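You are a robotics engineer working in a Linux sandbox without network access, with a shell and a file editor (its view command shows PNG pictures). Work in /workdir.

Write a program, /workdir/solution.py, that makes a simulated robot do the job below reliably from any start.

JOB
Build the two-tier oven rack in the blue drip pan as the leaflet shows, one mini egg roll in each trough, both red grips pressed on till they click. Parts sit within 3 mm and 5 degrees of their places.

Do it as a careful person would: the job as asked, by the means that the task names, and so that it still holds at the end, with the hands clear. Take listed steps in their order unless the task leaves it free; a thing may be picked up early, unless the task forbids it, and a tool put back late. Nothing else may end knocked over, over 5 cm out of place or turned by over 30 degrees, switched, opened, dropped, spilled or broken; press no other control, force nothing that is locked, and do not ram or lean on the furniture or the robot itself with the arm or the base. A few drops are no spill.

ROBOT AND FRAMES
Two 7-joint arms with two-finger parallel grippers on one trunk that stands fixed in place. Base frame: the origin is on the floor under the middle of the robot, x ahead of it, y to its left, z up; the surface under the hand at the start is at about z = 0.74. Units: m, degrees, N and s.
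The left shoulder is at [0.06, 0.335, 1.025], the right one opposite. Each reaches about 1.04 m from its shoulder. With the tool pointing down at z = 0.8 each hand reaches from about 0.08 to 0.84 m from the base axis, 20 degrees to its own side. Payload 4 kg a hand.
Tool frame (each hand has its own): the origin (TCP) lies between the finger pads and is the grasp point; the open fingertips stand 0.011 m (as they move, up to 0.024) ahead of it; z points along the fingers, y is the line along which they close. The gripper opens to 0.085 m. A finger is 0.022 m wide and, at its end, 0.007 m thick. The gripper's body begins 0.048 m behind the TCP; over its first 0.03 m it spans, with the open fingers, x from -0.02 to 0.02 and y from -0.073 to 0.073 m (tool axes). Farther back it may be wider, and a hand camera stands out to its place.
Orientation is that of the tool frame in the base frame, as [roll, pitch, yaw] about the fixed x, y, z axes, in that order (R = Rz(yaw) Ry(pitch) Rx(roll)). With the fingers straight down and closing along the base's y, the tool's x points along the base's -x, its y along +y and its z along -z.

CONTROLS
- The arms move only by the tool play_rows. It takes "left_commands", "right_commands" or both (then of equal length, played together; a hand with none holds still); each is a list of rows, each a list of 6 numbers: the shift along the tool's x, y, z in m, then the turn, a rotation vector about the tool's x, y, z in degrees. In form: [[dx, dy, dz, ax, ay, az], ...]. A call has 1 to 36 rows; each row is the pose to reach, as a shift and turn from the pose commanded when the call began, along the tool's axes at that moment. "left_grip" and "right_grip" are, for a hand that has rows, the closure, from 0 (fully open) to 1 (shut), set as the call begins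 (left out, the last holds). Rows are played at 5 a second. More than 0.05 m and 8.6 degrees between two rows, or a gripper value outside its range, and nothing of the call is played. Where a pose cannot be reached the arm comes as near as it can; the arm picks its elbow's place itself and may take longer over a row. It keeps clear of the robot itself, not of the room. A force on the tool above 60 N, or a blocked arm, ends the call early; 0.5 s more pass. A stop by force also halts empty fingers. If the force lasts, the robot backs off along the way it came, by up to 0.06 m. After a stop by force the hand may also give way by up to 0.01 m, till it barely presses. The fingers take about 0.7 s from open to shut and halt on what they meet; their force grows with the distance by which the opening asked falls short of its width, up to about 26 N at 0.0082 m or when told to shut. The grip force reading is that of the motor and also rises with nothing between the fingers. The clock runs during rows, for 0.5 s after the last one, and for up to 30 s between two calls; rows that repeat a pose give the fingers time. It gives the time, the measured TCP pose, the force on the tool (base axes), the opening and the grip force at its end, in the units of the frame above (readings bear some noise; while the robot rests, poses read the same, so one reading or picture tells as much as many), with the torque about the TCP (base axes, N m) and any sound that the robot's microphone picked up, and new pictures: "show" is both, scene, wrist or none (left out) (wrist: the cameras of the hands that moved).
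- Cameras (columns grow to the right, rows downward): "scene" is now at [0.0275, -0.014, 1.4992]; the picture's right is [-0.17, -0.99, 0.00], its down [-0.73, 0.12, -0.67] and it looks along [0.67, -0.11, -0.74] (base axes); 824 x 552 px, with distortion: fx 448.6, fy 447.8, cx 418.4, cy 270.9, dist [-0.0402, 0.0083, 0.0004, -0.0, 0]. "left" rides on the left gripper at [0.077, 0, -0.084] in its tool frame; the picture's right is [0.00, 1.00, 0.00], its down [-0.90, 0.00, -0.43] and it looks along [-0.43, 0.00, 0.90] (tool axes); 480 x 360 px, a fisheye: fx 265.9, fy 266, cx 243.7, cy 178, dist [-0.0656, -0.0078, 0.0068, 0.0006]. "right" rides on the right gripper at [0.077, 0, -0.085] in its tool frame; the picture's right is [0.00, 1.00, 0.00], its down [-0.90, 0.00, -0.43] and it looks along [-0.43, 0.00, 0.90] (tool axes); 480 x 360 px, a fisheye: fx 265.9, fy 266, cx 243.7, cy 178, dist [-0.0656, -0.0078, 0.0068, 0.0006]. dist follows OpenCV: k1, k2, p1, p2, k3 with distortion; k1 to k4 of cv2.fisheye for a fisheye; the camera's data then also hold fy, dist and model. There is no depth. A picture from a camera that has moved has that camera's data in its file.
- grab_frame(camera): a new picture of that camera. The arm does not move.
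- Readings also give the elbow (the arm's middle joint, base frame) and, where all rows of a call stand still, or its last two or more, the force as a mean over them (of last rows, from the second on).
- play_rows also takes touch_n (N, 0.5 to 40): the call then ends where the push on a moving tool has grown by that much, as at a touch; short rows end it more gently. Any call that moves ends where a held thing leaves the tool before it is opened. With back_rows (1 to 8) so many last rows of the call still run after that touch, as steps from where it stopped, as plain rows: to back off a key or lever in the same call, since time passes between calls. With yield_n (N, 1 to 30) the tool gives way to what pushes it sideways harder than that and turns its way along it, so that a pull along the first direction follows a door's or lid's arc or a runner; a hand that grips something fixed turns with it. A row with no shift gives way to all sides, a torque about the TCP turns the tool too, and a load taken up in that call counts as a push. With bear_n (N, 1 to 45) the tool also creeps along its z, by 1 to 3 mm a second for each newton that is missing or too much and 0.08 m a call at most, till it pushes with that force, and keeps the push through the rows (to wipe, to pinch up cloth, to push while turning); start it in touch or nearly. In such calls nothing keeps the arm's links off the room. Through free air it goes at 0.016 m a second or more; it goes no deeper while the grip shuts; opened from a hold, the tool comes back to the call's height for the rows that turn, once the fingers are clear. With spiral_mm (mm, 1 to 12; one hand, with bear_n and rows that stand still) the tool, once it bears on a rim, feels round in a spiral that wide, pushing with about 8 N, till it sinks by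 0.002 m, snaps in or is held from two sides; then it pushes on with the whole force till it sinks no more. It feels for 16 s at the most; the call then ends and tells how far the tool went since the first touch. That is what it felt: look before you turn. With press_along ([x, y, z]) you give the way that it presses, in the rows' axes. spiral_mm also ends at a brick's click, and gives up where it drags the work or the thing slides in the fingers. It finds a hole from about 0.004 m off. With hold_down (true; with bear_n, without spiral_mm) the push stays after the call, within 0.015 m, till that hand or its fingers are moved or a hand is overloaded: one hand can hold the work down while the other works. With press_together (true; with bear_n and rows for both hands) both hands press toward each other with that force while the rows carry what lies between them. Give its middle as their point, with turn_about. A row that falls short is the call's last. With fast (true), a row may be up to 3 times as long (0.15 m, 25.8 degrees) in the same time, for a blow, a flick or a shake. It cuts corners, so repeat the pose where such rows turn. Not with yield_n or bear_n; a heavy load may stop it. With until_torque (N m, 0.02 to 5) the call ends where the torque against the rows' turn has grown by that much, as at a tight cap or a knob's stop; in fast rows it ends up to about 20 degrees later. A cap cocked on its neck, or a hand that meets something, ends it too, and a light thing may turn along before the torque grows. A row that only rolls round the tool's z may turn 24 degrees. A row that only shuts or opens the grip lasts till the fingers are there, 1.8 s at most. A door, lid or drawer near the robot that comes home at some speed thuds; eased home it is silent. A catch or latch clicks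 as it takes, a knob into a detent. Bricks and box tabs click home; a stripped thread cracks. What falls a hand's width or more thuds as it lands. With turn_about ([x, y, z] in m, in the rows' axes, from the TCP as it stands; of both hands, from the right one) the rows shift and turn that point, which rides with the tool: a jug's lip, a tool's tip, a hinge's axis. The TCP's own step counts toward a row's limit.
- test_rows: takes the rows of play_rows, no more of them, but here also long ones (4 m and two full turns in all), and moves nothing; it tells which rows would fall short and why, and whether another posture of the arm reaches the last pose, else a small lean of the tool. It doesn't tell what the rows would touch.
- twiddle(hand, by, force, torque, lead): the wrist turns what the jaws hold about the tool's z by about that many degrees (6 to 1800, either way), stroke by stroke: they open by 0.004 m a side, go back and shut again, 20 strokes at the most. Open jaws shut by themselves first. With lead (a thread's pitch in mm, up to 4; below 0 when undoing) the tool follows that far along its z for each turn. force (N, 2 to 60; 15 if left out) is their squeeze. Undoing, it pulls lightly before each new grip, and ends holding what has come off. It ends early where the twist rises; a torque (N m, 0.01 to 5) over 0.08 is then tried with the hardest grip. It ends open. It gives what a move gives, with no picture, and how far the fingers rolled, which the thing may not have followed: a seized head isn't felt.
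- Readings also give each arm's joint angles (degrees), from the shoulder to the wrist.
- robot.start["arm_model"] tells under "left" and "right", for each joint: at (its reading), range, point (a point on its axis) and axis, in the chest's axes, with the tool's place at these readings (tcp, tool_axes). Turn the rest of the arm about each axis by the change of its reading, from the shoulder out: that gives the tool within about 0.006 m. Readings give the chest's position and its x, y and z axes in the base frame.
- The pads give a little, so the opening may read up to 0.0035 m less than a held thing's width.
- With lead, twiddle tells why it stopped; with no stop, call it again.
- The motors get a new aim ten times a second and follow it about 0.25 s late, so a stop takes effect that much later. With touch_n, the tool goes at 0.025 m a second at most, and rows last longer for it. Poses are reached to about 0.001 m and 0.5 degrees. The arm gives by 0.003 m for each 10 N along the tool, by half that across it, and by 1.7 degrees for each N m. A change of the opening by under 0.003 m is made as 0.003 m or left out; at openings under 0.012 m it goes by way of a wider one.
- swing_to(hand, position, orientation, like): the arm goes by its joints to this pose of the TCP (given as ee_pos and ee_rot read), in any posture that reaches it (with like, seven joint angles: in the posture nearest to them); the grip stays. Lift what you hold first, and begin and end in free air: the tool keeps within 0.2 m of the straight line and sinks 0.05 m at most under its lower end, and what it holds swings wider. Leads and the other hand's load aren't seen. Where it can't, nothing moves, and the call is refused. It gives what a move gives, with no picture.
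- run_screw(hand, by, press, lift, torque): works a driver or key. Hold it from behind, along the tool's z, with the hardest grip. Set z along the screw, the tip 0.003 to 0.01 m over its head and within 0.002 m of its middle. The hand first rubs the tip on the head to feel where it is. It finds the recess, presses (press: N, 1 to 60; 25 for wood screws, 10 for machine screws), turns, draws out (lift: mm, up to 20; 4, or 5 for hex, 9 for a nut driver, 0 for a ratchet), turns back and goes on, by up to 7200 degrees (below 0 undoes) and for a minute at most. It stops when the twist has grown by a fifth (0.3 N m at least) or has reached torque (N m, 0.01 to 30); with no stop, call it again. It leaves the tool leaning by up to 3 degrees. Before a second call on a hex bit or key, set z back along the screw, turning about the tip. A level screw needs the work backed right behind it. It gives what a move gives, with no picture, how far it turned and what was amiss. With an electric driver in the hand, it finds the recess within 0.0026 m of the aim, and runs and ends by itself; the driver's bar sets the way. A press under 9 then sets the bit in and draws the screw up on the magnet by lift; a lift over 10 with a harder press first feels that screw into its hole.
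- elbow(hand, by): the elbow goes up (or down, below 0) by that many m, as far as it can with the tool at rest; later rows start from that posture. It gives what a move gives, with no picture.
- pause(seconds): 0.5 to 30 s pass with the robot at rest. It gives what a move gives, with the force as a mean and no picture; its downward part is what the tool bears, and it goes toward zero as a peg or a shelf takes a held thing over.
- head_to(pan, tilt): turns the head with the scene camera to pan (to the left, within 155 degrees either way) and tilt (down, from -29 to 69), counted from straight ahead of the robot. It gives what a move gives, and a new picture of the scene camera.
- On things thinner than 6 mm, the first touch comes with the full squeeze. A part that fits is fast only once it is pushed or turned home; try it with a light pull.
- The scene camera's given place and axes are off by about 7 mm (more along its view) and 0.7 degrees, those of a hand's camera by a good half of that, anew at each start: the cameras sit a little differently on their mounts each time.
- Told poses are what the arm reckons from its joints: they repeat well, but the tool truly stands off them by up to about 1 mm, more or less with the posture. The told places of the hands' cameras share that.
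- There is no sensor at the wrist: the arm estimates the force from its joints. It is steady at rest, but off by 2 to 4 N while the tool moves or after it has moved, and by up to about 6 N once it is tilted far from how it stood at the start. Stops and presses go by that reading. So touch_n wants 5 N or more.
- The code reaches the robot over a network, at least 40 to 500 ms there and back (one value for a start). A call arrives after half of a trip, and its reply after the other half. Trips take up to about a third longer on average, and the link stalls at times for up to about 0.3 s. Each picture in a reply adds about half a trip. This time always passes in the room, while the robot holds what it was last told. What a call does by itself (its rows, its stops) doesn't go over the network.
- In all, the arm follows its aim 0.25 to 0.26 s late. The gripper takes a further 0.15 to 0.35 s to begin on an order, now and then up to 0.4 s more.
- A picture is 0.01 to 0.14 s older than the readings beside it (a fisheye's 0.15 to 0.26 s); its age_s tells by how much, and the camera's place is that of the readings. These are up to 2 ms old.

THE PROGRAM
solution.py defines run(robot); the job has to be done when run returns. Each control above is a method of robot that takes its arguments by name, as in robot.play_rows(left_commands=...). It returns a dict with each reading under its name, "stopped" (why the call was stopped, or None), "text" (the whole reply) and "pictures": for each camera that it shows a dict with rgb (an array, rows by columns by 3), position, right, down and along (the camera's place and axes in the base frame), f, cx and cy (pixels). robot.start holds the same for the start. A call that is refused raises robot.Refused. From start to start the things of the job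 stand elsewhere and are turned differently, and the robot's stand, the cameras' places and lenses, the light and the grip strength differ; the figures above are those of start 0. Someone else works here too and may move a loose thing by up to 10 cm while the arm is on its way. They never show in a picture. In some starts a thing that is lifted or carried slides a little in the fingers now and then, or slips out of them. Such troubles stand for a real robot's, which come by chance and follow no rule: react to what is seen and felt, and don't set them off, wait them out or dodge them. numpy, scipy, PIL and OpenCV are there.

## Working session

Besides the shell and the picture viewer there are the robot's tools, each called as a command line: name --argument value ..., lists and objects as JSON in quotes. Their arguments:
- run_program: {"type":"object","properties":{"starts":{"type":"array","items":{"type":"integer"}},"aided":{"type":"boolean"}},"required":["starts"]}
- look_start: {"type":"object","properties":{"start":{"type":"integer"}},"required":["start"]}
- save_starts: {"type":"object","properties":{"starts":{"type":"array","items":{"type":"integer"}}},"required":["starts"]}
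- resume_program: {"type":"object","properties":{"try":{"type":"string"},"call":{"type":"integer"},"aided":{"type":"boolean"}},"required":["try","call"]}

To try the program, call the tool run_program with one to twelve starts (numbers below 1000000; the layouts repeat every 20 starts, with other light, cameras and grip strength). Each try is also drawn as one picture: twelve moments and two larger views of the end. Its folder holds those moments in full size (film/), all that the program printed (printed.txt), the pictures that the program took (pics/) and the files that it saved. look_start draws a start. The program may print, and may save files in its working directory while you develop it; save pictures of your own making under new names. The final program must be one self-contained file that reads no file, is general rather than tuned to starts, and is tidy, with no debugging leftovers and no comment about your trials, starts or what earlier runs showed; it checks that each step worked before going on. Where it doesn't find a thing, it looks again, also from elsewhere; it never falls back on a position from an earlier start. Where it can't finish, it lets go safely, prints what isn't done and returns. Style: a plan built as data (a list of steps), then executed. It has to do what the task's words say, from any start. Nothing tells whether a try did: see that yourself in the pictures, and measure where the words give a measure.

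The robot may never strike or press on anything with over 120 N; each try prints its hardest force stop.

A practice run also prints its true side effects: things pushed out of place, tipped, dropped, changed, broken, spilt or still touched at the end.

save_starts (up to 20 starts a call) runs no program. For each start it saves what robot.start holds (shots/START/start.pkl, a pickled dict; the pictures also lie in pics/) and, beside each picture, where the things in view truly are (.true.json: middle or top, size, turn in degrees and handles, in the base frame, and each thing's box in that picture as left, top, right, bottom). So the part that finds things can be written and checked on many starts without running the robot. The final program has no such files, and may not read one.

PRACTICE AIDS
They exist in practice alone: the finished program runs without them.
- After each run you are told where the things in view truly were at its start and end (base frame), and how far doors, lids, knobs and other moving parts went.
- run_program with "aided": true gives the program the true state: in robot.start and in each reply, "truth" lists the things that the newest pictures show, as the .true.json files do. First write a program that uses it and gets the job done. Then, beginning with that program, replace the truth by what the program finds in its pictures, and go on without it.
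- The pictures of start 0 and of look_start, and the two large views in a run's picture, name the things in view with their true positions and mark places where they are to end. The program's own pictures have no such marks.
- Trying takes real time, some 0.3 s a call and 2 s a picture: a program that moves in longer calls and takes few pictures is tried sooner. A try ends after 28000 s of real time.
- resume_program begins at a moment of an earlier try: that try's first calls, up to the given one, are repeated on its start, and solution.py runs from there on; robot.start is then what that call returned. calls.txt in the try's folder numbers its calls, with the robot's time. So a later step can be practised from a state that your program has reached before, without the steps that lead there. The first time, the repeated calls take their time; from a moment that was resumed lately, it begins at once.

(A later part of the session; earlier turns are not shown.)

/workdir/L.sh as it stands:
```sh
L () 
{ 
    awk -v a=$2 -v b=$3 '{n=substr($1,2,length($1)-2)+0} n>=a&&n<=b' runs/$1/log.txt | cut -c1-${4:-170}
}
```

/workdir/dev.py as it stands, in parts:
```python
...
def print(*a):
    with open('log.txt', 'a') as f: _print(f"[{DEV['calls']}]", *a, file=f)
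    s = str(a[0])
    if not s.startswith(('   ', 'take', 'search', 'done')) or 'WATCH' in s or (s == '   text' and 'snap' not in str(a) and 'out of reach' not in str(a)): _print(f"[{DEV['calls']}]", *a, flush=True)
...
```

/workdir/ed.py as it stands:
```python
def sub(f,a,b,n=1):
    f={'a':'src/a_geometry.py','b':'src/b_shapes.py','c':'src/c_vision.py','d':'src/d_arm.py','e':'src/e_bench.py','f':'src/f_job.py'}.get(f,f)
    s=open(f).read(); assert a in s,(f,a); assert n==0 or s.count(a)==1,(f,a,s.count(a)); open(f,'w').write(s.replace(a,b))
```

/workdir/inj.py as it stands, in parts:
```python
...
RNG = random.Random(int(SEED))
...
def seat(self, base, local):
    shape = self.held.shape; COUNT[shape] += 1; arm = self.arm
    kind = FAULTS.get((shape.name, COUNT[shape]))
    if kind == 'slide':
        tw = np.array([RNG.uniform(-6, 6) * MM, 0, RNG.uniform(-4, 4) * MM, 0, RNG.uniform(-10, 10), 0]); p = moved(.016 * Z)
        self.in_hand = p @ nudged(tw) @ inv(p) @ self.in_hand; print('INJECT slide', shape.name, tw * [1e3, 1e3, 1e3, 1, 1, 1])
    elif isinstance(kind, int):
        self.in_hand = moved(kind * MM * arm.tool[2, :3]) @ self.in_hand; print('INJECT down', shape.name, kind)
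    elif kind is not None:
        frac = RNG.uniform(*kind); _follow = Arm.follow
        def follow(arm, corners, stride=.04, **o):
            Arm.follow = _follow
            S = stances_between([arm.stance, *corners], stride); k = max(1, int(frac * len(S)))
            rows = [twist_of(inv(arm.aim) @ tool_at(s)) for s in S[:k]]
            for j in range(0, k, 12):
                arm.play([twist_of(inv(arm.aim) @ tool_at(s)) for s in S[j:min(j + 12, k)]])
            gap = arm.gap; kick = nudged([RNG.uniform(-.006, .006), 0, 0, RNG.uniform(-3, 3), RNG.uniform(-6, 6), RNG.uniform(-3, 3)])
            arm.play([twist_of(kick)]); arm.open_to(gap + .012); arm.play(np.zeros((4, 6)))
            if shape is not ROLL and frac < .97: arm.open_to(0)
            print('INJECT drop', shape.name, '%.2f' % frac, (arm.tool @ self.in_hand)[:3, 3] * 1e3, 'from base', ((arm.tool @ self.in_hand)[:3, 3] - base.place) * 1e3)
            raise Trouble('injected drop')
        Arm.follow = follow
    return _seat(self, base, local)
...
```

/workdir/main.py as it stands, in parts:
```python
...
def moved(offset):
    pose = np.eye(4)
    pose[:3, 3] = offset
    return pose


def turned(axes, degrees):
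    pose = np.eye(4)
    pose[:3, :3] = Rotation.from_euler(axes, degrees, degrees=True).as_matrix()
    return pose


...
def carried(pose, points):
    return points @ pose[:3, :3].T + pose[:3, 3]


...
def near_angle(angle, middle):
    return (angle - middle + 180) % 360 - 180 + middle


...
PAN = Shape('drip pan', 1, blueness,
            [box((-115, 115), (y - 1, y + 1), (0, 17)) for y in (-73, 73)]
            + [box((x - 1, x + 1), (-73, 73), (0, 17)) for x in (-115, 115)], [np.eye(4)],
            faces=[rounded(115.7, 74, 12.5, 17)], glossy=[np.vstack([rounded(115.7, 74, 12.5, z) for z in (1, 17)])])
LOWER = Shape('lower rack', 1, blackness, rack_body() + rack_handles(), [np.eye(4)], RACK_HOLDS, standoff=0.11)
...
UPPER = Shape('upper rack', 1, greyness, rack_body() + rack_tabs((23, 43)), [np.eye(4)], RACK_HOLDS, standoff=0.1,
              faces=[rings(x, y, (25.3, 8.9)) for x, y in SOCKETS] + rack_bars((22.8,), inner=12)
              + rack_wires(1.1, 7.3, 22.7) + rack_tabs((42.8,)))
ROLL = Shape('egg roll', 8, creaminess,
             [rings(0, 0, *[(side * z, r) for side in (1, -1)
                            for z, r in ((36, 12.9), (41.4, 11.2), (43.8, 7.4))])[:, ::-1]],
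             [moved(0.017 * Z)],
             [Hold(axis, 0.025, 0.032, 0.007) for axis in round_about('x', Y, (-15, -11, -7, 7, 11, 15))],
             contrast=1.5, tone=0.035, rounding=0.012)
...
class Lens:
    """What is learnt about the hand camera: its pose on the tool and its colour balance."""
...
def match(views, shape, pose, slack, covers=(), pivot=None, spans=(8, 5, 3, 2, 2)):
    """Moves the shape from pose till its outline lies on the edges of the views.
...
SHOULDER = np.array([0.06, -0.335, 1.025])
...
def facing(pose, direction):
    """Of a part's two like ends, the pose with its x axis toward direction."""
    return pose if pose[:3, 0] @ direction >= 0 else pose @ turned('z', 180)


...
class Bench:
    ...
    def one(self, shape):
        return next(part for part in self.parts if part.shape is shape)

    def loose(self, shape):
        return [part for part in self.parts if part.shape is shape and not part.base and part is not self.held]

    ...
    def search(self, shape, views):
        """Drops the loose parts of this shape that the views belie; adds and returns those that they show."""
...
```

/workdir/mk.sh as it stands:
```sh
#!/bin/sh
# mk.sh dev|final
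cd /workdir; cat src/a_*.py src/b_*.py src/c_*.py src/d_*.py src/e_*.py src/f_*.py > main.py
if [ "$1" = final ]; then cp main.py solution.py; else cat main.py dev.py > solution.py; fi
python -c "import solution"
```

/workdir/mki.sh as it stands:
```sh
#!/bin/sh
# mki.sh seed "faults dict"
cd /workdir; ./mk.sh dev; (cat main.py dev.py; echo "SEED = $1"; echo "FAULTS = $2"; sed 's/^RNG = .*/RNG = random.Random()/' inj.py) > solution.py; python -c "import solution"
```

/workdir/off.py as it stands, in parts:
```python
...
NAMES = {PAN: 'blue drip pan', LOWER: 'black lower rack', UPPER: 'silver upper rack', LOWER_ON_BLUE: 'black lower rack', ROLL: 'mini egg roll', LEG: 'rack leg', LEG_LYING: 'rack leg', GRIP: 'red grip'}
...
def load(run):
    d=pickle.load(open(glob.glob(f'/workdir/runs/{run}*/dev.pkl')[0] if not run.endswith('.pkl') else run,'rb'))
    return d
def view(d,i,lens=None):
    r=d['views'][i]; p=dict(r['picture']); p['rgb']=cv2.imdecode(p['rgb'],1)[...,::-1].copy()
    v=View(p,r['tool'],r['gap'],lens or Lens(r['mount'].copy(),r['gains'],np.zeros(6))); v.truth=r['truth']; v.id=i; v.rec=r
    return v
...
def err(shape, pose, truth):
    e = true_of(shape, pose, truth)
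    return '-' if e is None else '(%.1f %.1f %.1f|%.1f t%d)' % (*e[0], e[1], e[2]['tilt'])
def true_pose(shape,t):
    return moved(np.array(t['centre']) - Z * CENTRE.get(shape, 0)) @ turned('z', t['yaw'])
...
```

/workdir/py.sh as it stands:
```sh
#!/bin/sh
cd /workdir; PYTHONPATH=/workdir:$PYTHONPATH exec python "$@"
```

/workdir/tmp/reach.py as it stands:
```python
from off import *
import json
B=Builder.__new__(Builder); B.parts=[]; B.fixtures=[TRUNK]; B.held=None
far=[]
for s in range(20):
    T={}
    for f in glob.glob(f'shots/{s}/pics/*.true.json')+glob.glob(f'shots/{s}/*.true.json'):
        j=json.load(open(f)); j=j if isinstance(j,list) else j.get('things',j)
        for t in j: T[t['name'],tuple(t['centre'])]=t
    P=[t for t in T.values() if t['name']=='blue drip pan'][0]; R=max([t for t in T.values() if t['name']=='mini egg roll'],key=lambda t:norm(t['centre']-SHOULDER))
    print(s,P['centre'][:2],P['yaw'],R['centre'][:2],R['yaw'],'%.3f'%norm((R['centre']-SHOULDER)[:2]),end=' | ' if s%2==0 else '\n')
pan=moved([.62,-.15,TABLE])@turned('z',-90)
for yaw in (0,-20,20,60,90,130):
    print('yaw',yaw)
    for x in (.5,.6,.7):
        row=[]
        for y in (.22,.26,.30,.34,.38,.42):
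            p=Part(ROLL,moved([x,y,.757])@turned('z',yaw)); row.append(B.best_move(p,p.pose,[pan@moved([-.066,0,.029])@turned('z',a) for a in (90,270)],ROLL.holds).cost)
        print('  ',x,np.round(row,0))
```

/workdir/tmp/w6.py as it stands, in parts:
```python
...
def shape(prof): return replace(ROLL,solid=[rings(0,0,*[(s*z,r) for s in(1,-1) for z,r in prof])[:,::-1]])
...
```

```bash
cd /workdir; cat > tmp/moves.py <<'E'
from off import *
import re,json
L={}
for s in range(20):
    T={}
    for f in glob.glob(f'shots/{s}/pics/*.true.json')+glob.glob(f'shots/{s}/*.true.json'):
        j=json.load(open(f)); j=j if isinstance(j,list) else j.get('things',j)
        for t in j: T[t['name'],tuple(t['centre'])]=t
    L[s]=[t for t in T.values() if t['name']=='mini egg roll']
seen=set()
for f in sorted(glob.glob('runs/0*/log.txt')):
    s=int(f.split('start')[1].split('/')[0]); txt=open(f).read()
    if 'INJECT drop egg' in txt: continue
    last=None
    for l in txt.split('\n'):
        m=re.search(r'take egg roll cost \S+ \[\s*(\S+)\s+(\S+)',l)
        if m: last=np.array([float(m[1]),float(m[2])])
        m=re.search(r'WATCH mini egg roll \[(\S+), (\S+), (\S+)\] (\S+)',l)
        if m and float(m[3])<.762 and last is not None:
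            p=np.array([float(m[1]),float(m[2])]); k=(s,round(p[0],2),round(p[1],2))
            if k in seen: continue
            seen.add(k); R=L[s%20]; c=np.mean([t['centre'][:2] for t in R],0); rot=turned('z',-R[0]['yaw'])[:2,:2]
            print(f[5:16],'from',(rot@(last-c)*1e3).round(),'to',(rot@(p-c)*1e3).round(),'z',m[3],'dyaw %.0f'%(near_angle(2*(float(m[4])-R[0]['yaw']),0)/2),'reach %.2f'%norm(p-SHOULDER[:2]))
E
./py.sh tmp/moves.py
```

```text
021_start0/ from [ 60. -31.] to [78. 58.] z 0.757 dyaw -27 reach 0.82
027_start4/ from [-63.  77.] to [-59.  63.] z 0.757 dyaw 1 reach 0.71
027_start4/ from [-67.  27.] to [-60.   3.] z 0.757 dyaw 0 reach 0.67
027_start5/ from [-55. -77.] to [-61. -48.] z 0.757 dyaw -1 reach 0.64
029_start0/ from [-58.  74.] to [-59.  97.] z 0.752 dyaw -1 reach 0.74
029_start6/ from [-56. -76.] to [-59. -50.] z 0.751 dyaw 0 reach 0.58
029_start7/ from [ 56. -26.] to [ 62. -10.] z 0.751 dyaw 1 reach 0.74
029_start8/ from [-60.  25.] to [-56.   7.] z 0.751 dyaw 1 reach 0.67
030_start7/ from [ 56. -26.] to [ 64. -40.] z 0.756 dyaw 4 reach 0.72
034_start14 from [53. 68.] to [ -83. -672.] z 0.753 dyaw 4 reach 0.41
034_start14 from [54. 18.] to [-158. -606.] z 0.753 dyaw -10 reach 0.31
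034_start14 from [-57.  77.] to [ -57. -498.] z 0.753 dyaw 8 reach 0.40
036_start14 from [54. 18.] to [102.  76.] z 0.76 dyaw 46 reach 0.81
038_start19 from [-61.  71.] to [-25. -13.] z 0.758 dyaw 3 reach 0.65
038_start24 from [ 59. -24.] to [26. 33.] z 0.758 dyaw -73 reach 0.75
038_start25 from [-55. -77.] to [-35. -32.] z 0.758 dyaw 61 reach 0.67
040_start27 from [54. 75.] to [18. 48.] z 0.758 dyaw 37 reach 0.76
040_start28 from [ 57. -79.] to [15. 12.] z 0.758 dyaw -79 reach 0.73
```

```bash
cd /workdir; ./py.sh - <<'E'
from ed import sub
sub('f',"""        part = max(self.loose(shape), key=lambda part: (
            2 * (norm(part.place - base.place) < 0.12) - part.snags, norm(part.place - SHOULDER)))
""","""        part = min(self.loose(shape), key=lambda part: (
            part.snags - 2 * (norm(part.place - base.place) < 0.12), norm(part.place - SHOULDER)))
""")
sub('f',"reach = hold.opening / 2 + 0.007","reach = hold.width / 2 + 0.007")
sub('b',"(-15, -11, -7, 7, 11, 15)","(-20, -15, -11, -7, 7, 11, 15, 20)")
E
./mk.sh dev; ./py.sh tmp/reach.py | tail -24 | paste - - - - | cut -c1-200
```

```text
yaw 0	   0.5 [  1.   1.   2.   4.   6. 133.]	   0.6 [  1.   3.   6.   8. 134.  inf]	   0.7 [  6. 114. 127. 139.  inf  inf]
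yaw -20	   0.5 [ 1.  1.  3.  5. inf inf]	   0.6 [ 2.  4.  6. inf inf inf]	   0.7 [  7. 140.  inf  inf  inf  inf]
yaw 20	   0.5 [  1.   1.   1.   3.   6. 114.]	   0.6 [  1.   2.   5.   8. 117. 126.]	   0.7 [  4.   8. 113. 119. 127.  inf]
yaw 60	   0.5 [1. 1. 1. 2. 2. 4.]	   0.6 [1. 2. 2. 3. 5. 9.]	   0.7 [  2.   4.   6.   9.  12. 121.]
yaw 90	   0.5 [1. 1. 1. 2. 2. 4.]	   0.6 [1. 2. 3. 4. 6. 9.]	   0.7 [ 4.  6.  8. 11. inf inf]
yaw 130	   0.5 [ 1.  2.  3.  4.  7. inf]	   0.6 [ 3.  5. inf inf inf inf]	   0.7 [inf inf inf inf inf inf]
```

run_program --starts '[31,32,33,34,35,36]' --aided true

```text
start 31: the program ran to its end; ended at 845 s after 417 calls; force stops 0; side effects: none; picture: runs/041_start31/film.png
truly, at the start (base frame, m): blue drip pan middle [0.619, -0.092, 0.749], turned -98.0 degrees; black lower rack middle [0.485, -0.353, 0.763], turned 87.0 degrees; silver upper rack middle [0.658, -0.352, 0.762], turned 87.0 degrees; rack leg middle [0.46, -0.071, 0.783], turned -82.0 degrees; rack leg middle [0.466, -0.111, 0.783], turned -82.0 degrees; rack leg middle [0.472, -0.15, 0.783], turned -82.0 degrees; rack leg middle [0.478, -0.19, 0.783], turned -82.0 degrees; mini egg roll middle [0.509, 0.295, 0.757], turned -3.0 degrees; mini egg roll middle [0.507, 0.243, 0.757], turned -3.0 degrees; mini egg roll middle [0.505, 0.191, 0.757], turned -3.0 degrees; mini egg roll middle [0.502, 0.139, 0.757], turned -3.0 degrees; mini egg roll middle [0.629, 0.289, 0.757], turned -3.0 degrees; mini egg roll middle [0.627, 0.237, 0.757], turned -3.0 degrees; mini egg roll middle [0.624, 0.185, 0.757], turned -3.0 degrees; mini egg roll middle [0.622, 0.133, 0.757], turned -3.0 degrees; red grip middle [0.37, -0.302, 0.748], turned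 39.0 degrees
truly, at the end (base frame, m): blue drip pan middle [0.619, -0.092, 0.749], turned -98.0 degrees; black lower rack middle [0.619, -0.092, 0.767], turned 82.0 degrees; silver upper rack middle [0.619, -0.092, 0.838], turned 82.0 degrees; rack leg middle [0.548, -0.183, 0.793], turned -80.0 degrees; rack leg middle [0.575, 0.015, 0.793], turned -80.0 degrees; rack leg middle [0.69, -0.001, 0.793], turned -99.0 degrees; rack leg middle [0.662, -0.199, 0.793], turned -79.0 degrees; mini egg roll middle [0.61, -0.157, 0.841], turned 172.0 degrees; mini egg roll middle [0.616, -0.113, 0.769], turned -8.0 degrees; mini egg roll middle [0.622, -0.07, 0.769], turned -8.0 degrees; mini egg roll middle [0.628, -0.026, 0.769], turned -8.0 degrees; mini egg roll middle [0.617, -0.113, 0.841], turned -8.0 degrees; mini egg roll middle [0.623, -0.07, 0.841], turned -8.0 degrees; mini egg roll middle [0.629, -0.027, 0.841], turned -8.0 degrees; mini egg roll middle [0.61, -0.157, 0.769], turned 172.0 degrees; red grip middle [0.633, 0.007, 0.858], turned -97.0 degrees
[343] egg roll into the upper trough at -22 mm: the egg roll sits 1.9 mm off its place, or askew
[382] check the upper tier: out of place: egg roll into the upper trough at 66 mm
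[416] VERDICT ok lower rack 0.0/0.0/0 egg roll 1.3/1.3/0 leg 0.5/0.5/0 upper rack 0.0/0.0/0 red grip 0.1/0.1/1
[416] cpu 53 views 130

start 32: the program ran to its end; ended at 813 s after 382 calls; force stops 0; side effects: none; picture: runs/041_start32/film.png
truly, at the start (base frame, m): blue drip pan middle [0.622, -0.125, 0.749], turned -85.0 degrees; black lower rack middle [0.464, -0.421, 0.763], turned 99.0 degrees; silver upper rack middle [0.634, -0.373, 0.762], turned -88.0 degrees; rack leg middle [0.488, -0.086, 0.783], turned -98.0 degrees; rack leg middle [0.483, -0.125, 0.783], turned -98.0 degrees; rack leg middle [0.478, -0.165, 0.783], turned -98.0 degrees; rack leg middle [0.472, -0.205, 0.783], turned -98.0 degrees; mini egg roll middle [0.515, 0.252, 0.757], turned 10.0 degrees; mini egg roll middle [0.524, 0.201, 0.757], turned 10.0 degrees; mini egg roll middle [0.533, 0.15, 0.757], turned 10.0 degrees; mini egg roll middle [0.542, 0.099, 0.757], turned 10.0 degrees; mini egg roll middle [0.634, 0.273, 0.757], turned 10.0 degrees; mini egg roll middle [0.642, 0.221, 0.757], turned 10.0 degrees; mini egg roll middle [0.651, 0.17, 0.757], turned 10.0 degrees; mini egg roll middle [0.66, 0.119, 0.757], turned 10.0 degrees; red grip middle [0.416, 0.006, 0.748], turned -162.0 degrees
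truly, at the end (base frame, m): blue drip pan middle [0.623, -0.124, 0.749], turned -85.0 degrees; black lower rack middle [0.622, -0.125, 0.767], turned 95.0 degrees; silver upper rack middle [0.622, -0.126, 0.838], turned -85.0 degrees; rack leg middle [0.574, -0.23, 0.793], turned -93.0 degrees; rack leg middle [0.555, -0.031, 0.793], turned -103.0 degrees; rack leg middle [0.671, -0.021, 0.793], turned -102.0 degrees; rack leg middle [0.689, -0.22, 0.793], turned -102.0 degrees; mini egg roll middle [0.628, -0.191, 0.769], turned -175.0 degrees; mini egg roll middle [0.624, -0.147, 0.769], turned 5.0 degrees; mini egg roll middle [0.62, -0.103, 0.769], turned 5.0 degrees; mini egg roll middle [0.616, -0.059, 0.769], turned 5.0 degrees; mini egg roll middle [0.626, -0.148, 0.841], turned 5.0 degrees; mini egg roll middle [0.621, -0.105, 0.841], turned 5.0 degrees; mini egg roll middle [0.629, -0.192, 0.841], turned 5.0 degrees; mini egg roll middle [0.616, -0.061, 0.841], turned 5.0 degrees; red grip middle [0.631, -0.225, 0.858], turned -85.0 degrees
[27] find the parts: the views of the lower rack do not agree
[381] VERDICT CHECK lower rack 1.4/1.4/0 egg roll 2.1/3.0/0 leg 1.1/2.2/0 upper rack 1.0/2.2/0 red grip 0.7/1.6/0
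[381] cpu 37 views 121

start 33: the program ran to its end; ended at 712 s after 339 calls; force stops 0; side effects: none; picture: runs/041_start33/film.png
truly, at the start (base frame, m): blue drip pan middle [0.555, -0.107, 0.749], turned -87.0 degrees; black lower rack middle [0.449, -0.435, 0.763], turned -82.0 degrees; silver upper rack middle [0.659, -0.392, 0.762], turned -114.0 degrees; rack leg middle [0.415, -0.051, 0.783], turned -89.0 degrees; rack leg middle [0.415, -0.091, 0.783], turned -89.0 degrees; rack leg middle [0.416, -0.131, 0.783], turned -89.0 degrees; rack leg middle [0.417, -0.171, 0.783], turned -89.0 degrees; mini egg roll middle [0.45, 0.283, 0.757], turned -15.0 degrees; mini egg roll middle [0.437, 0.233, 0.757], turned -15.0 degrees; mini egg roll middle [0.423, 0.183, 0.757], turned -15.0 degrees; mini egg roll middle [0.41, 0.133, 0.757], turned -15.0 degrees; mini egg roll middle [0.566, 0.252, 0.757], turned -15.0 degrees; mini egg roll middle [0.553, 0.202, 0.757], turned -15.0 degrees; mini egg roll middle [0.539, 0.152, 0.757], turned -15.0 degrees; mini egg roll middle [0.526, 0.102, 0.757], turned -15.0 degrees; red grip middle [0.43, -0.255, 0.748], turned -67.0 degrees
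truly, at the end (base frame, m): blue drip pan middle [0.555, -0.107, 0.749], turned -87.0 degrees; black lower rack middle [0.555, -0.107, 0.767], turned -87.0 degrees; silver upper rack middle [0.555, -0.107, 0.838], turned -87.0 degrees; rack leg middle [0.502, -0.21, 0.793], turned -86.0 degrees; rack leg middle [0.491, -0.01, 0.793], turned -89.0 degrees; rack leg middle [0.607, -0.004, 0.793], turned -96.0 degrees; rack leg middle [0.618, -0.204, 0.793], turned -87.0 degrees; mini egg roll middle [0.553, -0.086, 0.841], turned 3.0 degrees; mini egg roll middle [0.559, -0.173, 0.769], turned -177.0 degrees; mini egg roll middle [0.555, -0.086, 0.769], turned 3.0 degrees; mini egg roll middle [0.552, -0.042, 0.769], turned 3.0 degrees; mini egg roll middle [0.556, -0.13, 0.841], turned 3.0 degrees; mini egg roll middle [0.557, -0.174, 0.841], turned -177.0 degrees; mini egg roll middle [0.551, -0.042, 0.841], turned 3.0 degrees; mini egg roll middle [0.557, -0.13, 0.769], turned 3.0 degrees; red grip middle [0.56, -0.207, 0.858], turned -87.0 degrees
[338] VERDICT ok lower rack 0.0/0.0/0 egg roll 1.8/1.8/0 leg 0.9/0.9/0 upper rack 0.0/0.0/0 red grip 0.3/0.3/0
[338] cpu 39 views 102

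start 34: the program ran to its end; ended at 996 s after 420 calls; force stops 0; side effects: none; picture: runs/041_start34/film.png
truly, at the start (base frame, m): blue drip pan middle [0.588, -0.141, 0.749], turned -90.0 degrees; black lower rack middle [0.408, -0.418, 0.763], turned 94.0 degrees; silver upper rack middle [0.598, -0.424, 0.762], turned -85.0 degrees; rack leg middle [0.449, -0.145, 0.783], turned -100.0 degrees; rack leg middle [0.442, -0.184, 0.783], turned -100.0 degrees; rack leg middle [0.436, -0.223, 0.783], turned -100.0 degrees; rack leg middle [0.429, -0.263, 0.783], turned -100.0 degrees; mini egg roll middle [0.468, 0.252, 0.757], turned -1.0 degrees; mini egg roll middle [0.466, 0.2, 0.757], turned -1.0 degrees; mini egg roll middle [0.465, 0.148, 0.757], turned -1.0 degrees; mini egg roll middle [0.464, 0.096, 0.757], turned -1.0 degrees; mini egg roll middle [0.588, 0.249, 0.757], turned -1.0 degrees; mini egg roll middle [0.586, 0.197, 0.757], turned -1.0 degrees; mini egg roll middle [0.585, 0.145, 0.757], turned -1.0 degrees; mini egg roll middle [0.584, 0.093, 0.757], turned -1.0 degrees; red grip middle [0.349, -0.065, 0.748], turned 83.0 degrees
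truly, at the end (base frame, m): blue drip pan middle [0.588, -0.141, 0.749], turned -90.0 degrees; black lower rack middle [0.588, -0.141, 0.767], turned 90.0 degrees; silver upper rack middle [0.589, -0.141, 0.838], turned -90.0 degrees; rack leg middle [0.53, -0.24, 0.793], turned -100.0 degrees; rack leg middle [0.531, -0.04, 0.793], turned -100.0 degrees; rack leg middle [0.647, -0.041, 0.793], turned -101.0 degrees; rack leg middle [0.646, -0.241, 0.793], turned -99.0 degrees; mini egg roll middle [0.589, -0.208, 0.841], turned 180.0 degrees; mini egg roll middle [0.588, -0.162, 0.769], turned 0.0 degrees; mini egg roll middle [0.588, -0.118, 0.769], turned 0.0 degrees; mini egg roll middle [0.589, -0.074, 0.769], turned 0.0 degrees; mini egg roll middle [0.589, -0.164, 0.841], turned 0.0 degrees; mini egg roll middle [0.59, -0.12, 0.841], turned 0.0 degrees; mini egg roll middle [0.589, -0.076, 0.841], turned 0.0 degrees; mini egg roll middle [0.588, -0.206, 0.769], turned 0.0 degrees; red grip middle [0.588, -0.241, 0.858], turned 89.0 degrees
[29] find the parts: the views of the lower rack do not agree
[154] egg roll into the lower trough at 66 mm: the egg roll sits 2.1 mm off its place, or askew
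[419] VERDICT ok lower rack 0.0/0.0/0 egg roll 1.4/2.2/0 leg 1.4/1.4/0 upper rack 1.0/1.0/0 red grip 1.0/0.0/1
[419] cpu 48 views 125

start 35: the program ran to its end; ended at 852 s after 386 calls; force stops 0; side effects: none; picture: runs/041_start35/film.png
truly, at the start (base frame, m): blue drip pan middle [0.557, -0.148, 0.749], turned -91.0 degrees; black lower rack middle [0.413, -0.496, 0.763], turned 105.0 degrees; silver upper rack middle [0.595, -0.435, 0.762], turned -90.0 degrees; rack leg middle [0.416, -0.183, 0.783], turned -83.0 degrees; rack leg middle [0.421, -0.223, 0.783], turned -83.0 degrees; rack leg middle [0.426, -0.263, 0.783], turned -83.0 degrees; rack leg middle [0.431, -0.302, 0.783], turned -83.0 degrees; mini egg roll middle [0.441, 0.195, 0.757], turned 13.0 degrees; mini egg roll middle [0.452, 0.144, 0.757], turned 13.0 degrees; mini egg roll middle [0.464, 0.093, 0.757], turned 13.0 degrees; mini egg roll middle [0.476, 0.042, 0.757], turned 13.0 degrees; mini egg roll middle [0.558, 0.221, 0.757], turned 13.0 degrees; mini egg roll middle [0.569, 0.171, 0.757], turned 13.0 degrees; mini egg roll middle [0.581, 0.12, 0.757], turned 13.0 degrees; mini egg roll middle [0.593, 0.069, 0.757], turned 13.0 degrees; red grip middle [0.356, -0.089, 0.748], turned -12.0 degrees
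truly, at the end (base frame, m): blue drip pan middle [0.557, -0.148, 0.749], turned -91.0 degrees; black lower rack middle [0.556, -0.147, 0.767], turned 89.0 degrees; silver upper rack middle [0.556, -0.147, 0.838], turned -91.0 degrees; rack leg middle [0.496, -0.246, 0.793], turned -83.0 degrees; rack leg middle [0.501, -0.046, 0.793], turned -85.0 degrees; rack leg middle [0.617, -0.048, 0.793], turned -84.0 degrees; rack leg middle [0.612, -0.248, 0.793], turned -85.0 degrees; mini egg roll middle [0.556, -0.212, 0.769], turned -1.0 degrees; mini egg roll middle [0.556, -0.168, 0.769], turned -1.0 degrees; mini egg roll middle [0.557, -0.124, 0.769], turned -1.0 degrees; mini egg roll middle [0.558, -0.081, 0.769], turned -1.0 degrees; mini egg roll middle [0.557, -0.17, 0.841], turned -1.0 degrees; mini egg roll middle [0.558, -0.126, 0.841], turned -1.0 degrees; mini egg roll middle [0.555, -0.214, 0.841], turned -1.0 degrees; mini egg roll middle [0.557, -0.082, 0.841], turned -1.0 degrees; red grip middle [0.554, -0.247, 0.858], turned -92.0 degrees
[28] find the parts: the views of the lower rack do not agree
[385] VERDICT ok lower rack 1.4/1.4/0 egg roll 1.9/2.1/0 leg 1.3/1.6/0 upper rack 0.0/1.4/0 red grip 0.3/1.6/1
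[385] cpu 38 views 122

start 36: the program ran to its end; ended at 739 s after 368 calls; force stops 0; side effects: none; picture: runs/041_start36/film.png
truly, at the start (base frame, m): blue drip pan middle [0.501, -0.231, 0.749], turned -95.0 degrees; black lower rack middle [0.353, -0.519, 0.763], turned -88.0 degrees; silver upper rack middle [0.594, -0.537, 0.762], turned -2.0 degrees; rack leg middle [0.38, -0.15, 0.783], turned -90.0 degrees; rack leg middle [0.38, -0.19, 0.783], turned -90.0 degrees; rack leg middle [0.38, -0.23, 0.783], turned -90.0 degrees; rack leg middle [0.38, -0.27, 0.783], turned -90.0 degrees; mini egg roll middle [0.384, 0.163, 0.757], turned -12.0 degrees; mini egg roll middle [0.373, 0.113, 0.757], turned -12.0 degrees; mini egg roll middle [0.361, 0.062, 0.757], turned -12.0 degrees; mini egg roll middle [0.35, 0.011, 0.757], turned -12.0 degrees; mini egg roll middle [0.501, 0.137, 0.757], turned -12.0 degrees; mini egg roll middle [0.49, 0.087, 0.757], turned -12.0 degrees; mini egg roll middle [0.479, 0.036, 0.757], turned -12.0 degrees; mini egg roll middle [0.467, -0.015, 0.757], turned -12.0 degrees; red grip middle [0.307, -0.252, 0.748], turned 4.0 degrees
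truly, at the end (base frame, m): blue drip pan middle [0.501, -0.231, 0.749], turned -95.0 degrees; black lower rack middle [0.5, -0.231, 0.767], turned -94.0 degrees; silver upper rack middle [0.5, -0.232, 0.838], turned 86.0 degrees; rack leg middle [0.435, -0.327, 0.793], turned -92.0 degrees; rack leg middle [0.45, -0.127, 0.793], turned -91.0 degrees; rack leg middle [0.566, -0.136, 0.793], turned -96.0 degrees; rack leg middle [0.551, -0.335, 0.793], turned -95.0 degrees; mini egg roll middle [0.496, -0.297, 0.841], turned -4.0 degrees; mini egg roll middle [0.496, -0.298, 0.769], turned -4.0 degrees; mini egg roll middle [0.503, -0.21, 0.769], turned -4.0 degrees; mini egg roll middle [0.506, -0.166, 0.769], turned -4.0 degrees; mini egg roll middle [0.498, -0.253, 0.841], turned -4.0 degrees; mini egg roll middle [0.503, -0.209, 0.841], turned -4.0 degrees; mini egg roll middle [0.505, -0.166, 0.841], turned -4.0 degrees; mini egg roll middle [0.499, -0.254, 0.769], turned -4.0 degrees; red grip middle [0.508, -0.132, 0.858], turned 85.0 degrees
[367] VERDICT ok lower rack 1.0/1.0/1 egg roll 1.8/1.9/1 leg 1.4/2.1/0 upper rack 1.0/1.4/1 red grip 1.1/1.8/0
[367] cpu 44 views 113
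```

```bash
cd /workdir; source L.sh; for s in 32 34 35; do L 041_start$s 0 56 200 | grep "search\|table"; done; grep -h "table 0" runs/03[789]*/log.txt runs/04*/log.txt | awk '{print $5}' | tr '\n' ' '; echo; L 041_start31 370 392 140 | grep -v "fit egg roll  0.[0-7]"
```

```text
[15] search drip pan 1 missing 0 cpu 1
[15] search lower rack 1 missing 0 cpu 3
[27]    fit lower rack  0.27/6 moved 10.5 1.0 (-10.1 1.1 0.0|-1.5 t0) [ 1.77  2.22 -1.56  0.54 -0.75  0.64] table 0.7400
[42] search drip pan 1 missing 0 cpu 6
[42] search lower rack 1 missing 0 cpu 8
[56]    fit lower rack  0.98/6 moved 0.9 0.1 (-0.0 0.2 0.0|0.3 t0) [-0.53  1.69 -1.05 -0.22  0.33 -0.13] table 0.7400
[16] search drip pan 1 missing 0 cpu 2
[16] search lower rack 1 missing 0 cpu 4
[29]    fit lower rack  0.39/6 moved 6.1 0.8 (-5.1 2.2 0.0|-0.8 t0) [-3.49  0.53  0.23  0.04 -0.24  0.84] table 0.7400
[45] search drip pan 1 missing 0 cpu 6
[45] search lower rack 1 missing 0 cpu 8
[16] search drip pan 1 missing 0 cpu 1
[16] search lower rack 1 missing 0 cpu 3
[28]    fit lower rack  0.64/6 moved 4.2 0.5 (-4.4 -1.2 0.0|0.2 t0) [-5.13 -1.34 13.47 -0.14  0.3  -0.47] table 0.7400
[43] search drip pan 1 missing 0 cpu 6
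[43] search lower rack 1 missing 0 cpu 7
[55]    fit lower rack  0.98/6 moved 0.5 0.2 (-0.3 0.1 0.0|-0.5 t0) [-1.21  1.91 14.17 -0.27  0.3   0.17] table 0.7400
0.98/6 0.97/6 0.97/6 0.98/6 0.98/6 0.98/6 0.98/6 0.98/6 0.97/6 0.93/6 0.98/6 0.43/6 0.98/6 0.98/6 0.93/6 0.97/6 0.98/6 0.98/6 0.98/6 0.98/6 0.98/6 0.27/6 0.98/6 0.98/6 0.39/6 0.94/6 0.64/6 0.98/6 0.98/6 
[372]    fit drip pan  1.00/1 moved 0.0 0.0 (0.1 -0.4 0.0|-0.2 t0)
[372]    fit upper rack  0.88/1 moved 0.3 0.1 (-0.3 -0.4 0.0|0.1 t0)
[372]    fit egg roll  0.90/1 moved 1.1 0.5 (-0.3 -0.9 0.0|-0.2 t11)
[372] done: egg roll into the upper trough at 22 mm
[374]    fit drip pan  1.00/1 moved 0.1 0.0 (0.3 -0.4 0.0|-0.2 t0)
[374]    fit upper rack  0.86/1 moved 0.3 0.1 (-0.1 -0.2 0.0|0.0 t0)
[374]    fit egg roll  0.99/1 moved 1.3 0.2 (0.4 0.2 0.0|0.2 t11)
[374]    fit egg roll  0.92/1 moved 2.9 0.4 (0.1 -0.5 0.0|-0.4 t34)
[374]    fit egg roll  0.92/1 moved 5.2 0.4 (-0.0 -0.5 0.0|-0.4 t34)
[374]    fit egg roll  0.82/1 moved 2.9 0.1 (15.9 -2.8 0.0|-0.1 t34)
[374]    fit egg roll  0.87/1 moved 1.3 0.3 (0.2 -0.5 0.0|0.3 t6)
[374]    fit egg roll  0.88/1 moved 1.0 0.3 (-0.2 -1.0 0.0|0.3 t11)
[376]    fit drip pan  1.00/1 moved 0.3 0.0 (0.4 -0.2 0.0|-0.2 t0)
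[376]    fit upper rack  0.88/1 moved 0.4 0.1 (-0.3 -0.3 0.0|0.1 t0)
[376]    fit egg roll  0.91/1 moved 2.9 0.3 (-0.1 -0.7 0.0|-0.2 t34)
[376]    fit egg roll  0.91/1 moved 5.1 0.3 (-0.2 -0.7 0.0|-0.2 t34)
[378]    fit drip pan  1.00/1 moved 0.3 0.0 (0.1 -0.2 0.0|-0.2 t0)
[378]    fit upper rack  0.89/1 moved 0.2 0.1 (-0.4 -0.2 0.0|0.1 t0)
[378]    fit egg roll  0.90/1 moved 2.8 0.4 (-0.1 -0.6 0.0|-0.2 t34)
[380]    fit drip pan  1.00/1 moved 0.5 0.0 (0.5 -0.5 0.0|-0.2 t0)
[380]    fit upper rack  0.77/1 moved 0.4 0.0 (-0.5 -0.5 0.0|0.1 t0)
[380]    fit egg roll  0.90/1 moved 2.7 0.6 (0.0 -0.7 0.0|-0.5 t34)
[382]    fit drip pan  1.00/1 moved 0.7 0.1 (-0.2 -0.4 0.0|-0.1 t0)
[382]    fit upper rack  0.85/1 moved 0.5 0.1 (-0.6 -0.4 0.0|0.1 t0)
[382]    fit egg roll  0.82/1 moved 2.9 0.1 (-0.3 -0.6 0.0|-0.0 t34)
[382] check the upper tier: out of place: egg roll into the upper trough at 66 mm
[390] search egg roll 1 missing 0 cpu 51
```

```bash
cd /workdir; source L.sh; grep -B7 "done: egg roll into the upper trough at 66" runs/041_start31/log.txt | head -8 | cut -c1-120; ./py.sh - <<'E'
from off import *
d=load('041_start31'); last=None
for i,V in d['views'].items():
    if 300<i<384:
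        U=[t for t in V['truth'] if t['name']==NAMES[UPPER]]
        if not U: continue
        P=facing(true_pose(UPPER,U[0]),-Y)
        R=sorted([(carried(inv(P),np.array(t['centre']))[:2]*1e3).round().tolist()+[t['tilt']] for t in V['truth'] if t['name']==NAMES[ROLL] and .83<t['centre'][2]<.845])
        if R!=last: print(i,U[0]['centre'],R); last=R
E
cat > tmp/cal.py <<'E'
from off import *
SP={'cur':(14,10,8,6,4,3,2,2),'a':(8,8,6,6,4,3,2,2),'b':(10,8,6,5,4,3,2,2),'c':(6,6,5,5,4,3,2,2),'d':(20,14,10,8,6,4,3,2,2)}
for r in sorted(glob.glob('/workdir/runs/041_*')+glob.glob('/workdir/runs/040_*')+glob.glob('/workdir/runs/038_*')):
    d=load(r+'/dev.pkl')
    for c in d['cases']:
        if 'spans' in c['k']:
            lens=Lens(c['mount'],c['gains']); vs=[view(d,i,lens) for i in c['views']]; T=[t for v in vs for t in v.truth]
            print(r[-11:],err(LOWER,c['pose'],T),'ran %.2f'%c['out'][1],*['%s %.2f'%(k,match(vs,LOWER,c['pose'],c['slack'],spans=s).share) for k,s in SP.items()])
E
./py.sh tmp/cal.py
```

```text
[326]    fit egg roll  0.92/1 moved 0.7 0.1 (0.4 0.5 0.0|0.0 t25)
[326]    fit egg roll  0.76/1 moved 0.9 0.4 (-22.0 3.6 0.0|-0.2 t25)
[326]    fit egg roll  0.77/1 moved 3.7 0.5 (-11.1 2.1 0.0|-0.4 t25)
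[326]    fit egg roll  0.81/1 moved 0.9 0.7 (-6.0 1.3 0.0|-0.6 t25)
[326]    fit egg roll  0.73/1 moved 0.5 0.1 (9.4 -0.7 0.0|0.1 t25)
[326]    fit egg roll  0.69/1 moved 6.0 0.1 (11.0 -0.9 0.0|0.2 t25)
[326]    fit egg roll  0.56/1 moved 1.0 0.7 (25.7 -2.8 0.0|0.8 t25)
[326] done: egg roll into the upper trough at 66 mm
304 [0.619, -0.092, 0.838] []
309 [0.619, -0.092, 0.838] [[-67.0, 1.0, 11]]
326 [0.619, -0.092, 0.838] [[-67.0, 1.0, 11], [66.0, -1.0, 25]]
343 [0.619, -0.092, 0.838] [[-67.0, 1.0, 11], [-22.0, 2.0, 1], [66.0, -1.0, 25]]
352 [0.619, -0.092, 0.838] [[-67.0, 1.0, 11], [66.0, -1.0, 25]]
357 [0.619, -0.092, 0.838] [[-67.0, 1.0, 11], [-22.0, 1.0, 6], [66.0, -1.0, 25]]
372 [0.619, -0.092, 0.838] [[-66.0, 1.0, 11], [-22.0, 1.0, 6], [21.0, 1.0, 11], [65.0, -3.0, 34]]
038_start19 (0.0 0.4 0.0|0.4 t0) ran 0.98 cur 0.98 a 0.98 b 0.98 c 0.98 d 0.98
038_start20 (-0.5 -0.4 0.0|0.3 t0) ran 0.98 cur 0.98 a 0.98 b 0.98 c 0.98 d 0.98
038_start21 (0.2 -0.2 0.0|0.0 t0) ran 0.98 cur 0.98 a 0.98 b 0.98 c 0.98 d 0.98
038_start22 (0.2 -0.3 0.0|-0.2 t0) ran 0.98 cur 0.98 a 0.98 b 0.98 c 0.98 d 0.98
038_start23 (1.0 -0.1 -0.0|-0.3 t0) ran 0.97 cur 0.97 a 0.97 b 0.97 c 0.97 d 0.97
038_start24 (1.2 0.1 0.0|0.3 t0) ran 0.93 cur 0.93 a 0.93 b 0.93 c 0.93 d 0.93
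038_start25 (0.8 0.2 0.0|-0.2 t0) ran 0.98 cur 0.98 a 0.98 b 0.98 c 0.98 d 0.98
038_start26 (1.3 0.5 0.0|-0.1 t0) ran 0.43 cur 0.43 a 0.40 b 0.40 c 0.35 d 0.43
038_start26 (-0.2 0.1 0.0|0.2 t0) ran 0.98 cur 0.98 a 0.98 b 0.98 c 0.98 d 0.98
040_start27 (2.0 0.6 0.0|0.4 t0) ran 0.98 cur 0.98 a 0.98 b 0.98 c 0.98 d 0.98
040_start28 (1.2 -0.5 0.0|-0.4 t0) ran 0.98 cur 0.98 a 0.98 b 0.98 c 0.98 d 0.98
040_start29 (0.5 -0.9 0.0|-0.1 t0) ran 0.98 cur 0.98 a 0.98 b 0.98 c 0.98 d 0.98
041_start31 (0.3 -0.0 0.0|-0.3 t0) ran 0.98 cur 0.98 a 0.98 b 0.97 c 0.97 d 0.97
041_start32 (0.3 -0.1 0.0|-0.5 t0) ran 0.27 cur 0.27 a 0.21 b 0.22 c 0.19 d 0.27
041_start32 (0.8 -0.0 0.0|0.2 t0) ran 0.98 cur 0.98 a 0.98 b 0.98 c 0.98 d 0.98
041_start33 (0.5 0.3 0.0|-0.0 t0) ran 0.98 cur 0.98 a 0.98 b 0.98 c 0.98 d 0.98
041_start34 (0.4 -0.6 0.0|0.0 t0) ran 0.39 cur 0.39 a 0.39 b 0.40 c 0.38 d 0.39
041_start34 (-0.5 -0.2 0.0|0.3 t0) ran 0.94 cur 0.94 a 0.94 b 0.94 c 0.94 d 0.94
041_start35 (-0.2 -0.5 0.0|-0.3 t0) ran 0.64 cur 0.64 a 0.64 b 0.64 c 0.64 d 0.67
041_start35 (-0.2 -0.3 0.0|-0.4 t0) ran 0.98 cur 0.98 a 0.98 b 0.98 c 0.98 d 0.98
041_start36 (-0.7 -0.7 0.0|0.6 t0) ran 0.98 cur 0.98 a 0.99 b 0.98 c 0.98 d 0.99
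```

```bash
cd /workdir; grep -h -B4 "centred upper" runs/041_start3[256]/log.txt | cut -c1-110;  grep -h -B3 "done: upper" runs/041_start3[256]/log.txt | cut -c1-110; ./py.sh - <<'E'
from off import *
for r in ('041_start32','041_start34','041_start35'):
    d=load(r); print(r,sorted({tuple(t['centre']) for i,V in d['views'].items() if i<45 for t in V['truth'] if t['name']==NAMES[LOWER]}))
E
```

```text
[250]    fit drip pan  0.98/1 moved 1.2 0.0 (-0.0 -1.0 0.0|-0.1 t0)
[250]    fit upper rack  0.60/1 moved 0.3 0.0 (-0.1 -0.5 -0.0|-0.1 t0)
[252]    fit drip pan  0.98/1 moved 0.1 0.0 (-0.1 -1.0 0.0|-0.1 t0)
[252]    fit upper rack  0.59/1 moved 1.0 0.1 (-0.2 -0.0 -0.0|-0.0 t0)
[252]    centred upper rack calls 6 lift 0.2 true [0. 0.] 0.0 F [-1.7, -2.8, 6.8] [-1.3, -1.1, 4.9]
--
[238]    fit drip pan  0.99/1 moved 0.3 0.0 (-0.4 -0.9 0.0|-0.6 t0)
[238]    fit upper rack  0.71/1 moved 0.6 0.1 (-0.5 -1.2 -0.4|-0.2 t0)
[240]    fit drip pan  0.99/1 moved 0.1 0.0 (-0.4 -0.9 0.0|-0.6 t0)
[240]    fit upper rack  0.69/1 moved 0.5 0.1 (-1.5 -0.4 -0.4|-0.7 t0)
[240]    centred upper rack calls 4 lift 2.7 true [1. 0.] 0.0 F [0.2, -0.4, 0.6] [0.4, 0.6, -1.8]
--
[209]    fit drip pan  1.00/1 moved 0.5 0.0 (-1.3 -0.8 0.0|0.4 t0)
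[211]    lowered short 0.7 [-1.5, -0.5, 2.7] [-24.6, 51.6, -64.3, 100.8, 52.2, 63.2, 27.8]
[213]    fit drip pan  0.99/1 moved 0.2 0.0 (-1.3 -0.6 0.0|0.5 t0)
[213]    fit upper rack  0.73/1 moved 0.2 0.2 (-1.0 -1.0 -0.3|-0.6 t0)
[213]    centred upper rack calls 2 lift 2.6 true [-1.  0.] 1.0 F [-1.5, -0.5, 2.7] [-0.4, -1.1, -0.8]
[252]    centred upper rack calls 6 lift 0.2 true [0. 0.] 0.0 F [-1.7, -2.8, 6.8] [-1.3, -1.1, 4.9]
[255]    fit drip pan  1.00/1 moved 1.3 0.0 (-0.2 0.3 0.0|-0.1 t0)
[255]    fit upper rack  0.86/1 moved 1.2 0.1 (0.4 0.2 -0.0|0.2 t0)
[255] done: upper rack on to the legs
--
[240]    centred upper rack calls 4 lift 2.7 true [1. 0.] 0.0 F [0.2, -0.4, 0.6] [0.4, 0.6, -1.8]
[243]    fit drip pan  1.00/1 moved 0.1 0.0 (-0.3 -0.9 0.0|-0.6 t0)
[243]    fit upper rack  0.91/1 moved 0.8 0.1 (-0.1 -0.2 -0.0|-0.4 t0)
[243] done: upper rack on to the legs
--
[213]    centred upper rack calls 2 lift 2.6 true [-1.  0.] 1.0 F [-1.5, -0.5, 2.7] [-0.4, -1.1, -0.8]
[216]    fit drip pan  1.00/1 moved 0.6 0.1 (-1.7 -1.1 0.0|0.4 t0)
[216]    fit upper rack  0.85/1 moved 0.2 0.1 (-1.1 0.3 -0.0|-0.5 t0)
[216] done: upper rack on to the legs
041_start32 [(0.464, -0.421, 0.763), (0.476, -0.354, 0.763)]
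041_start34 [(0.365, -0.456, 0.763), (0.408, -0.418, 0.763)]
041_start35 [(0.399, -0.469, 0.763), (0.413, -0.496, 0.763)]
```

```bash
cd /workdir; cat tmp/creep.py | head -20; for r in 041_start32 041_start35 039_start24; do ./py.sh tmp/creep.py $r | tail -7 | cut -c1-150; done
```

```text
import sys, pickle, glob, re, numpy as np
for r in sys.argv[1:]:
    d = pickle.load(open(f'runs/{r}/dev.pkl','rb'))
    done = {int(m.group(1)): m.group(2) for m in (re.match(r'\[(\d+)\] done: (.*)', l) for l in open(f'runs/{r}/log.txt')) if m}
    last=None; pan=None; print('==',r)
    for i,v in sorted(d['views'].items()):
        T={t['name']:t for t in v['truth']}
        if 'blue drip pan' in T: pan=T['blue drip pan']
        l=T.get('black lower rack')
        if l is None or pan is None: continue
        o=(np.array(l['centre'])-pan['centre'])*1e3
        if np.linalg.norm(o[:2])>20 or o[2]>25: continue
        key=(tuple(np.round(np.array(l['centre'][:2])*1e3)),l['yaw'],tuple(np.round(np.array(pan['centre'][:2])*1e3)),pan['yaw'])
        if key!=last:
            nxt=min([k for k in done if k>=i],default=None)
            print(i,'off',np.round(o[:2]),'yaw',(l['yaw']-pan['yaw']+90)%180-90,'pan',pan['centre'][:2],pan['yaw'],done.get(nxt))
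        last=key
202 off [0. 1.] yaw 0.0 pan [0.622, -0.125] -85.0 leg into the socket at -100, -58 mm
204 off [0. 0.] yaw 0.0 pan [0.622, -0.124] -85.0 leg into the socket at -100, -58 mm
207 off [0. 1.] yaw 0.0 pan [0.622, -0.124] -85.0 leg into the socket at -100, -58 mm
223 off [1. 1.] yaw 0.0 pan [0.622, -0.124] -85.0 leg into the socket at 100, -58 mm
225 off [0. 0.] yaw 0.0 pan [0.622, -0.125] -85.0 leg into the socket at 100, -58 mm
250 off [-1.  0.] yaw 0.0 pan [0.623, -0.125] -85.0 upper rack on to the legs
291 off [-1. -1.] yaw 0.0 pan [0.623, -0.124] -85.0 red grip on to the tab at 100 mm
84 off [ 0. -1.] yaw 0.0 pan [0.557, -0.148] -91.0 lower rack into the pan
158 off [ 1. -1.] yaw 0.0 pan [0.557, -0.148] -91.0 leg into the socket at 100, 58 mm
160 off [0. 0.] yaw 0.0 pan [0.557, -0.148] -91.0 leg into the socket at 100, 58 mm
176 off [ 0. -1.] yaw 0.0 pan [0.557, -0.148] -91.0 leg into the socket at -100, 58 mm
180 off [1. 0.] yaw -1.0 pan [0.557, -0.148] -91.0 leg into the socket at -100, 58 mm
200 off [0. 1.] yaw 0.0 pan [0.557, -0.148] -91.0 leg into the socket at -100, -58 mm
203 off [-1.  1.] yaw 0.0 pan [0.557, -0.148] -91.0 leg into the socket at -100, -58 mm
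56 off [0. 0.] yaw 0.0 pan [0.676, -0.161] -91.0 lower rack into the pan
59 off [ 0. -1.] yaw 0.0 pan [0.676, -0.161] -91.0 lower rack into the pan
73 off [0. 0.] yaw 0.0 pan [0.676, -0.161] -91.0 egg roll into the lower trough at -66 mm
151 off [1. 0.] yaw 0.0 pan [0.676, -0.161] -91.0 leg into the socket at 100, 58 mm
199 off [0. 1.] yaw 0.0 pan [0.676, -0.161] -91.0 leg into the socket at 100, -58 mm
201 off [0. 0.] yaw 0.0 pan [0.676, -0.161] -91.0 leg into the socket at 100, -58 mm
203 off [ 0. -1.] yaw 0.0 pan [0.676, -0.161] -91.0 leg into the socket at 100, -58 mm
```

```bash
cd /workdir; ./py.sh - <<'E'
from ed import sub
sub('inj.py',"""    elif isinstance(kind, int):""","""    elif kind == 'pan':
        pan = self.one(PAN); d = RNG.uniform(.02, .08) * turned('z', RNG.uniform(0, 360))[:3, 0]; pan.pose = moved(d) @ pan.pose @ turned('z', RNG.uniform(-15, 15)); print('INJECT pan', shape.name, d * 1e3)
    elif isinstance(kind, int):""")
E
./mki.sh 1 "{('lower rack',1):'pan',('egg roll',3):'pan',('leg',3):'pan',('upper rack',1):'pan',('red grip',2):'pan'}"
```

```text
(no output)
```

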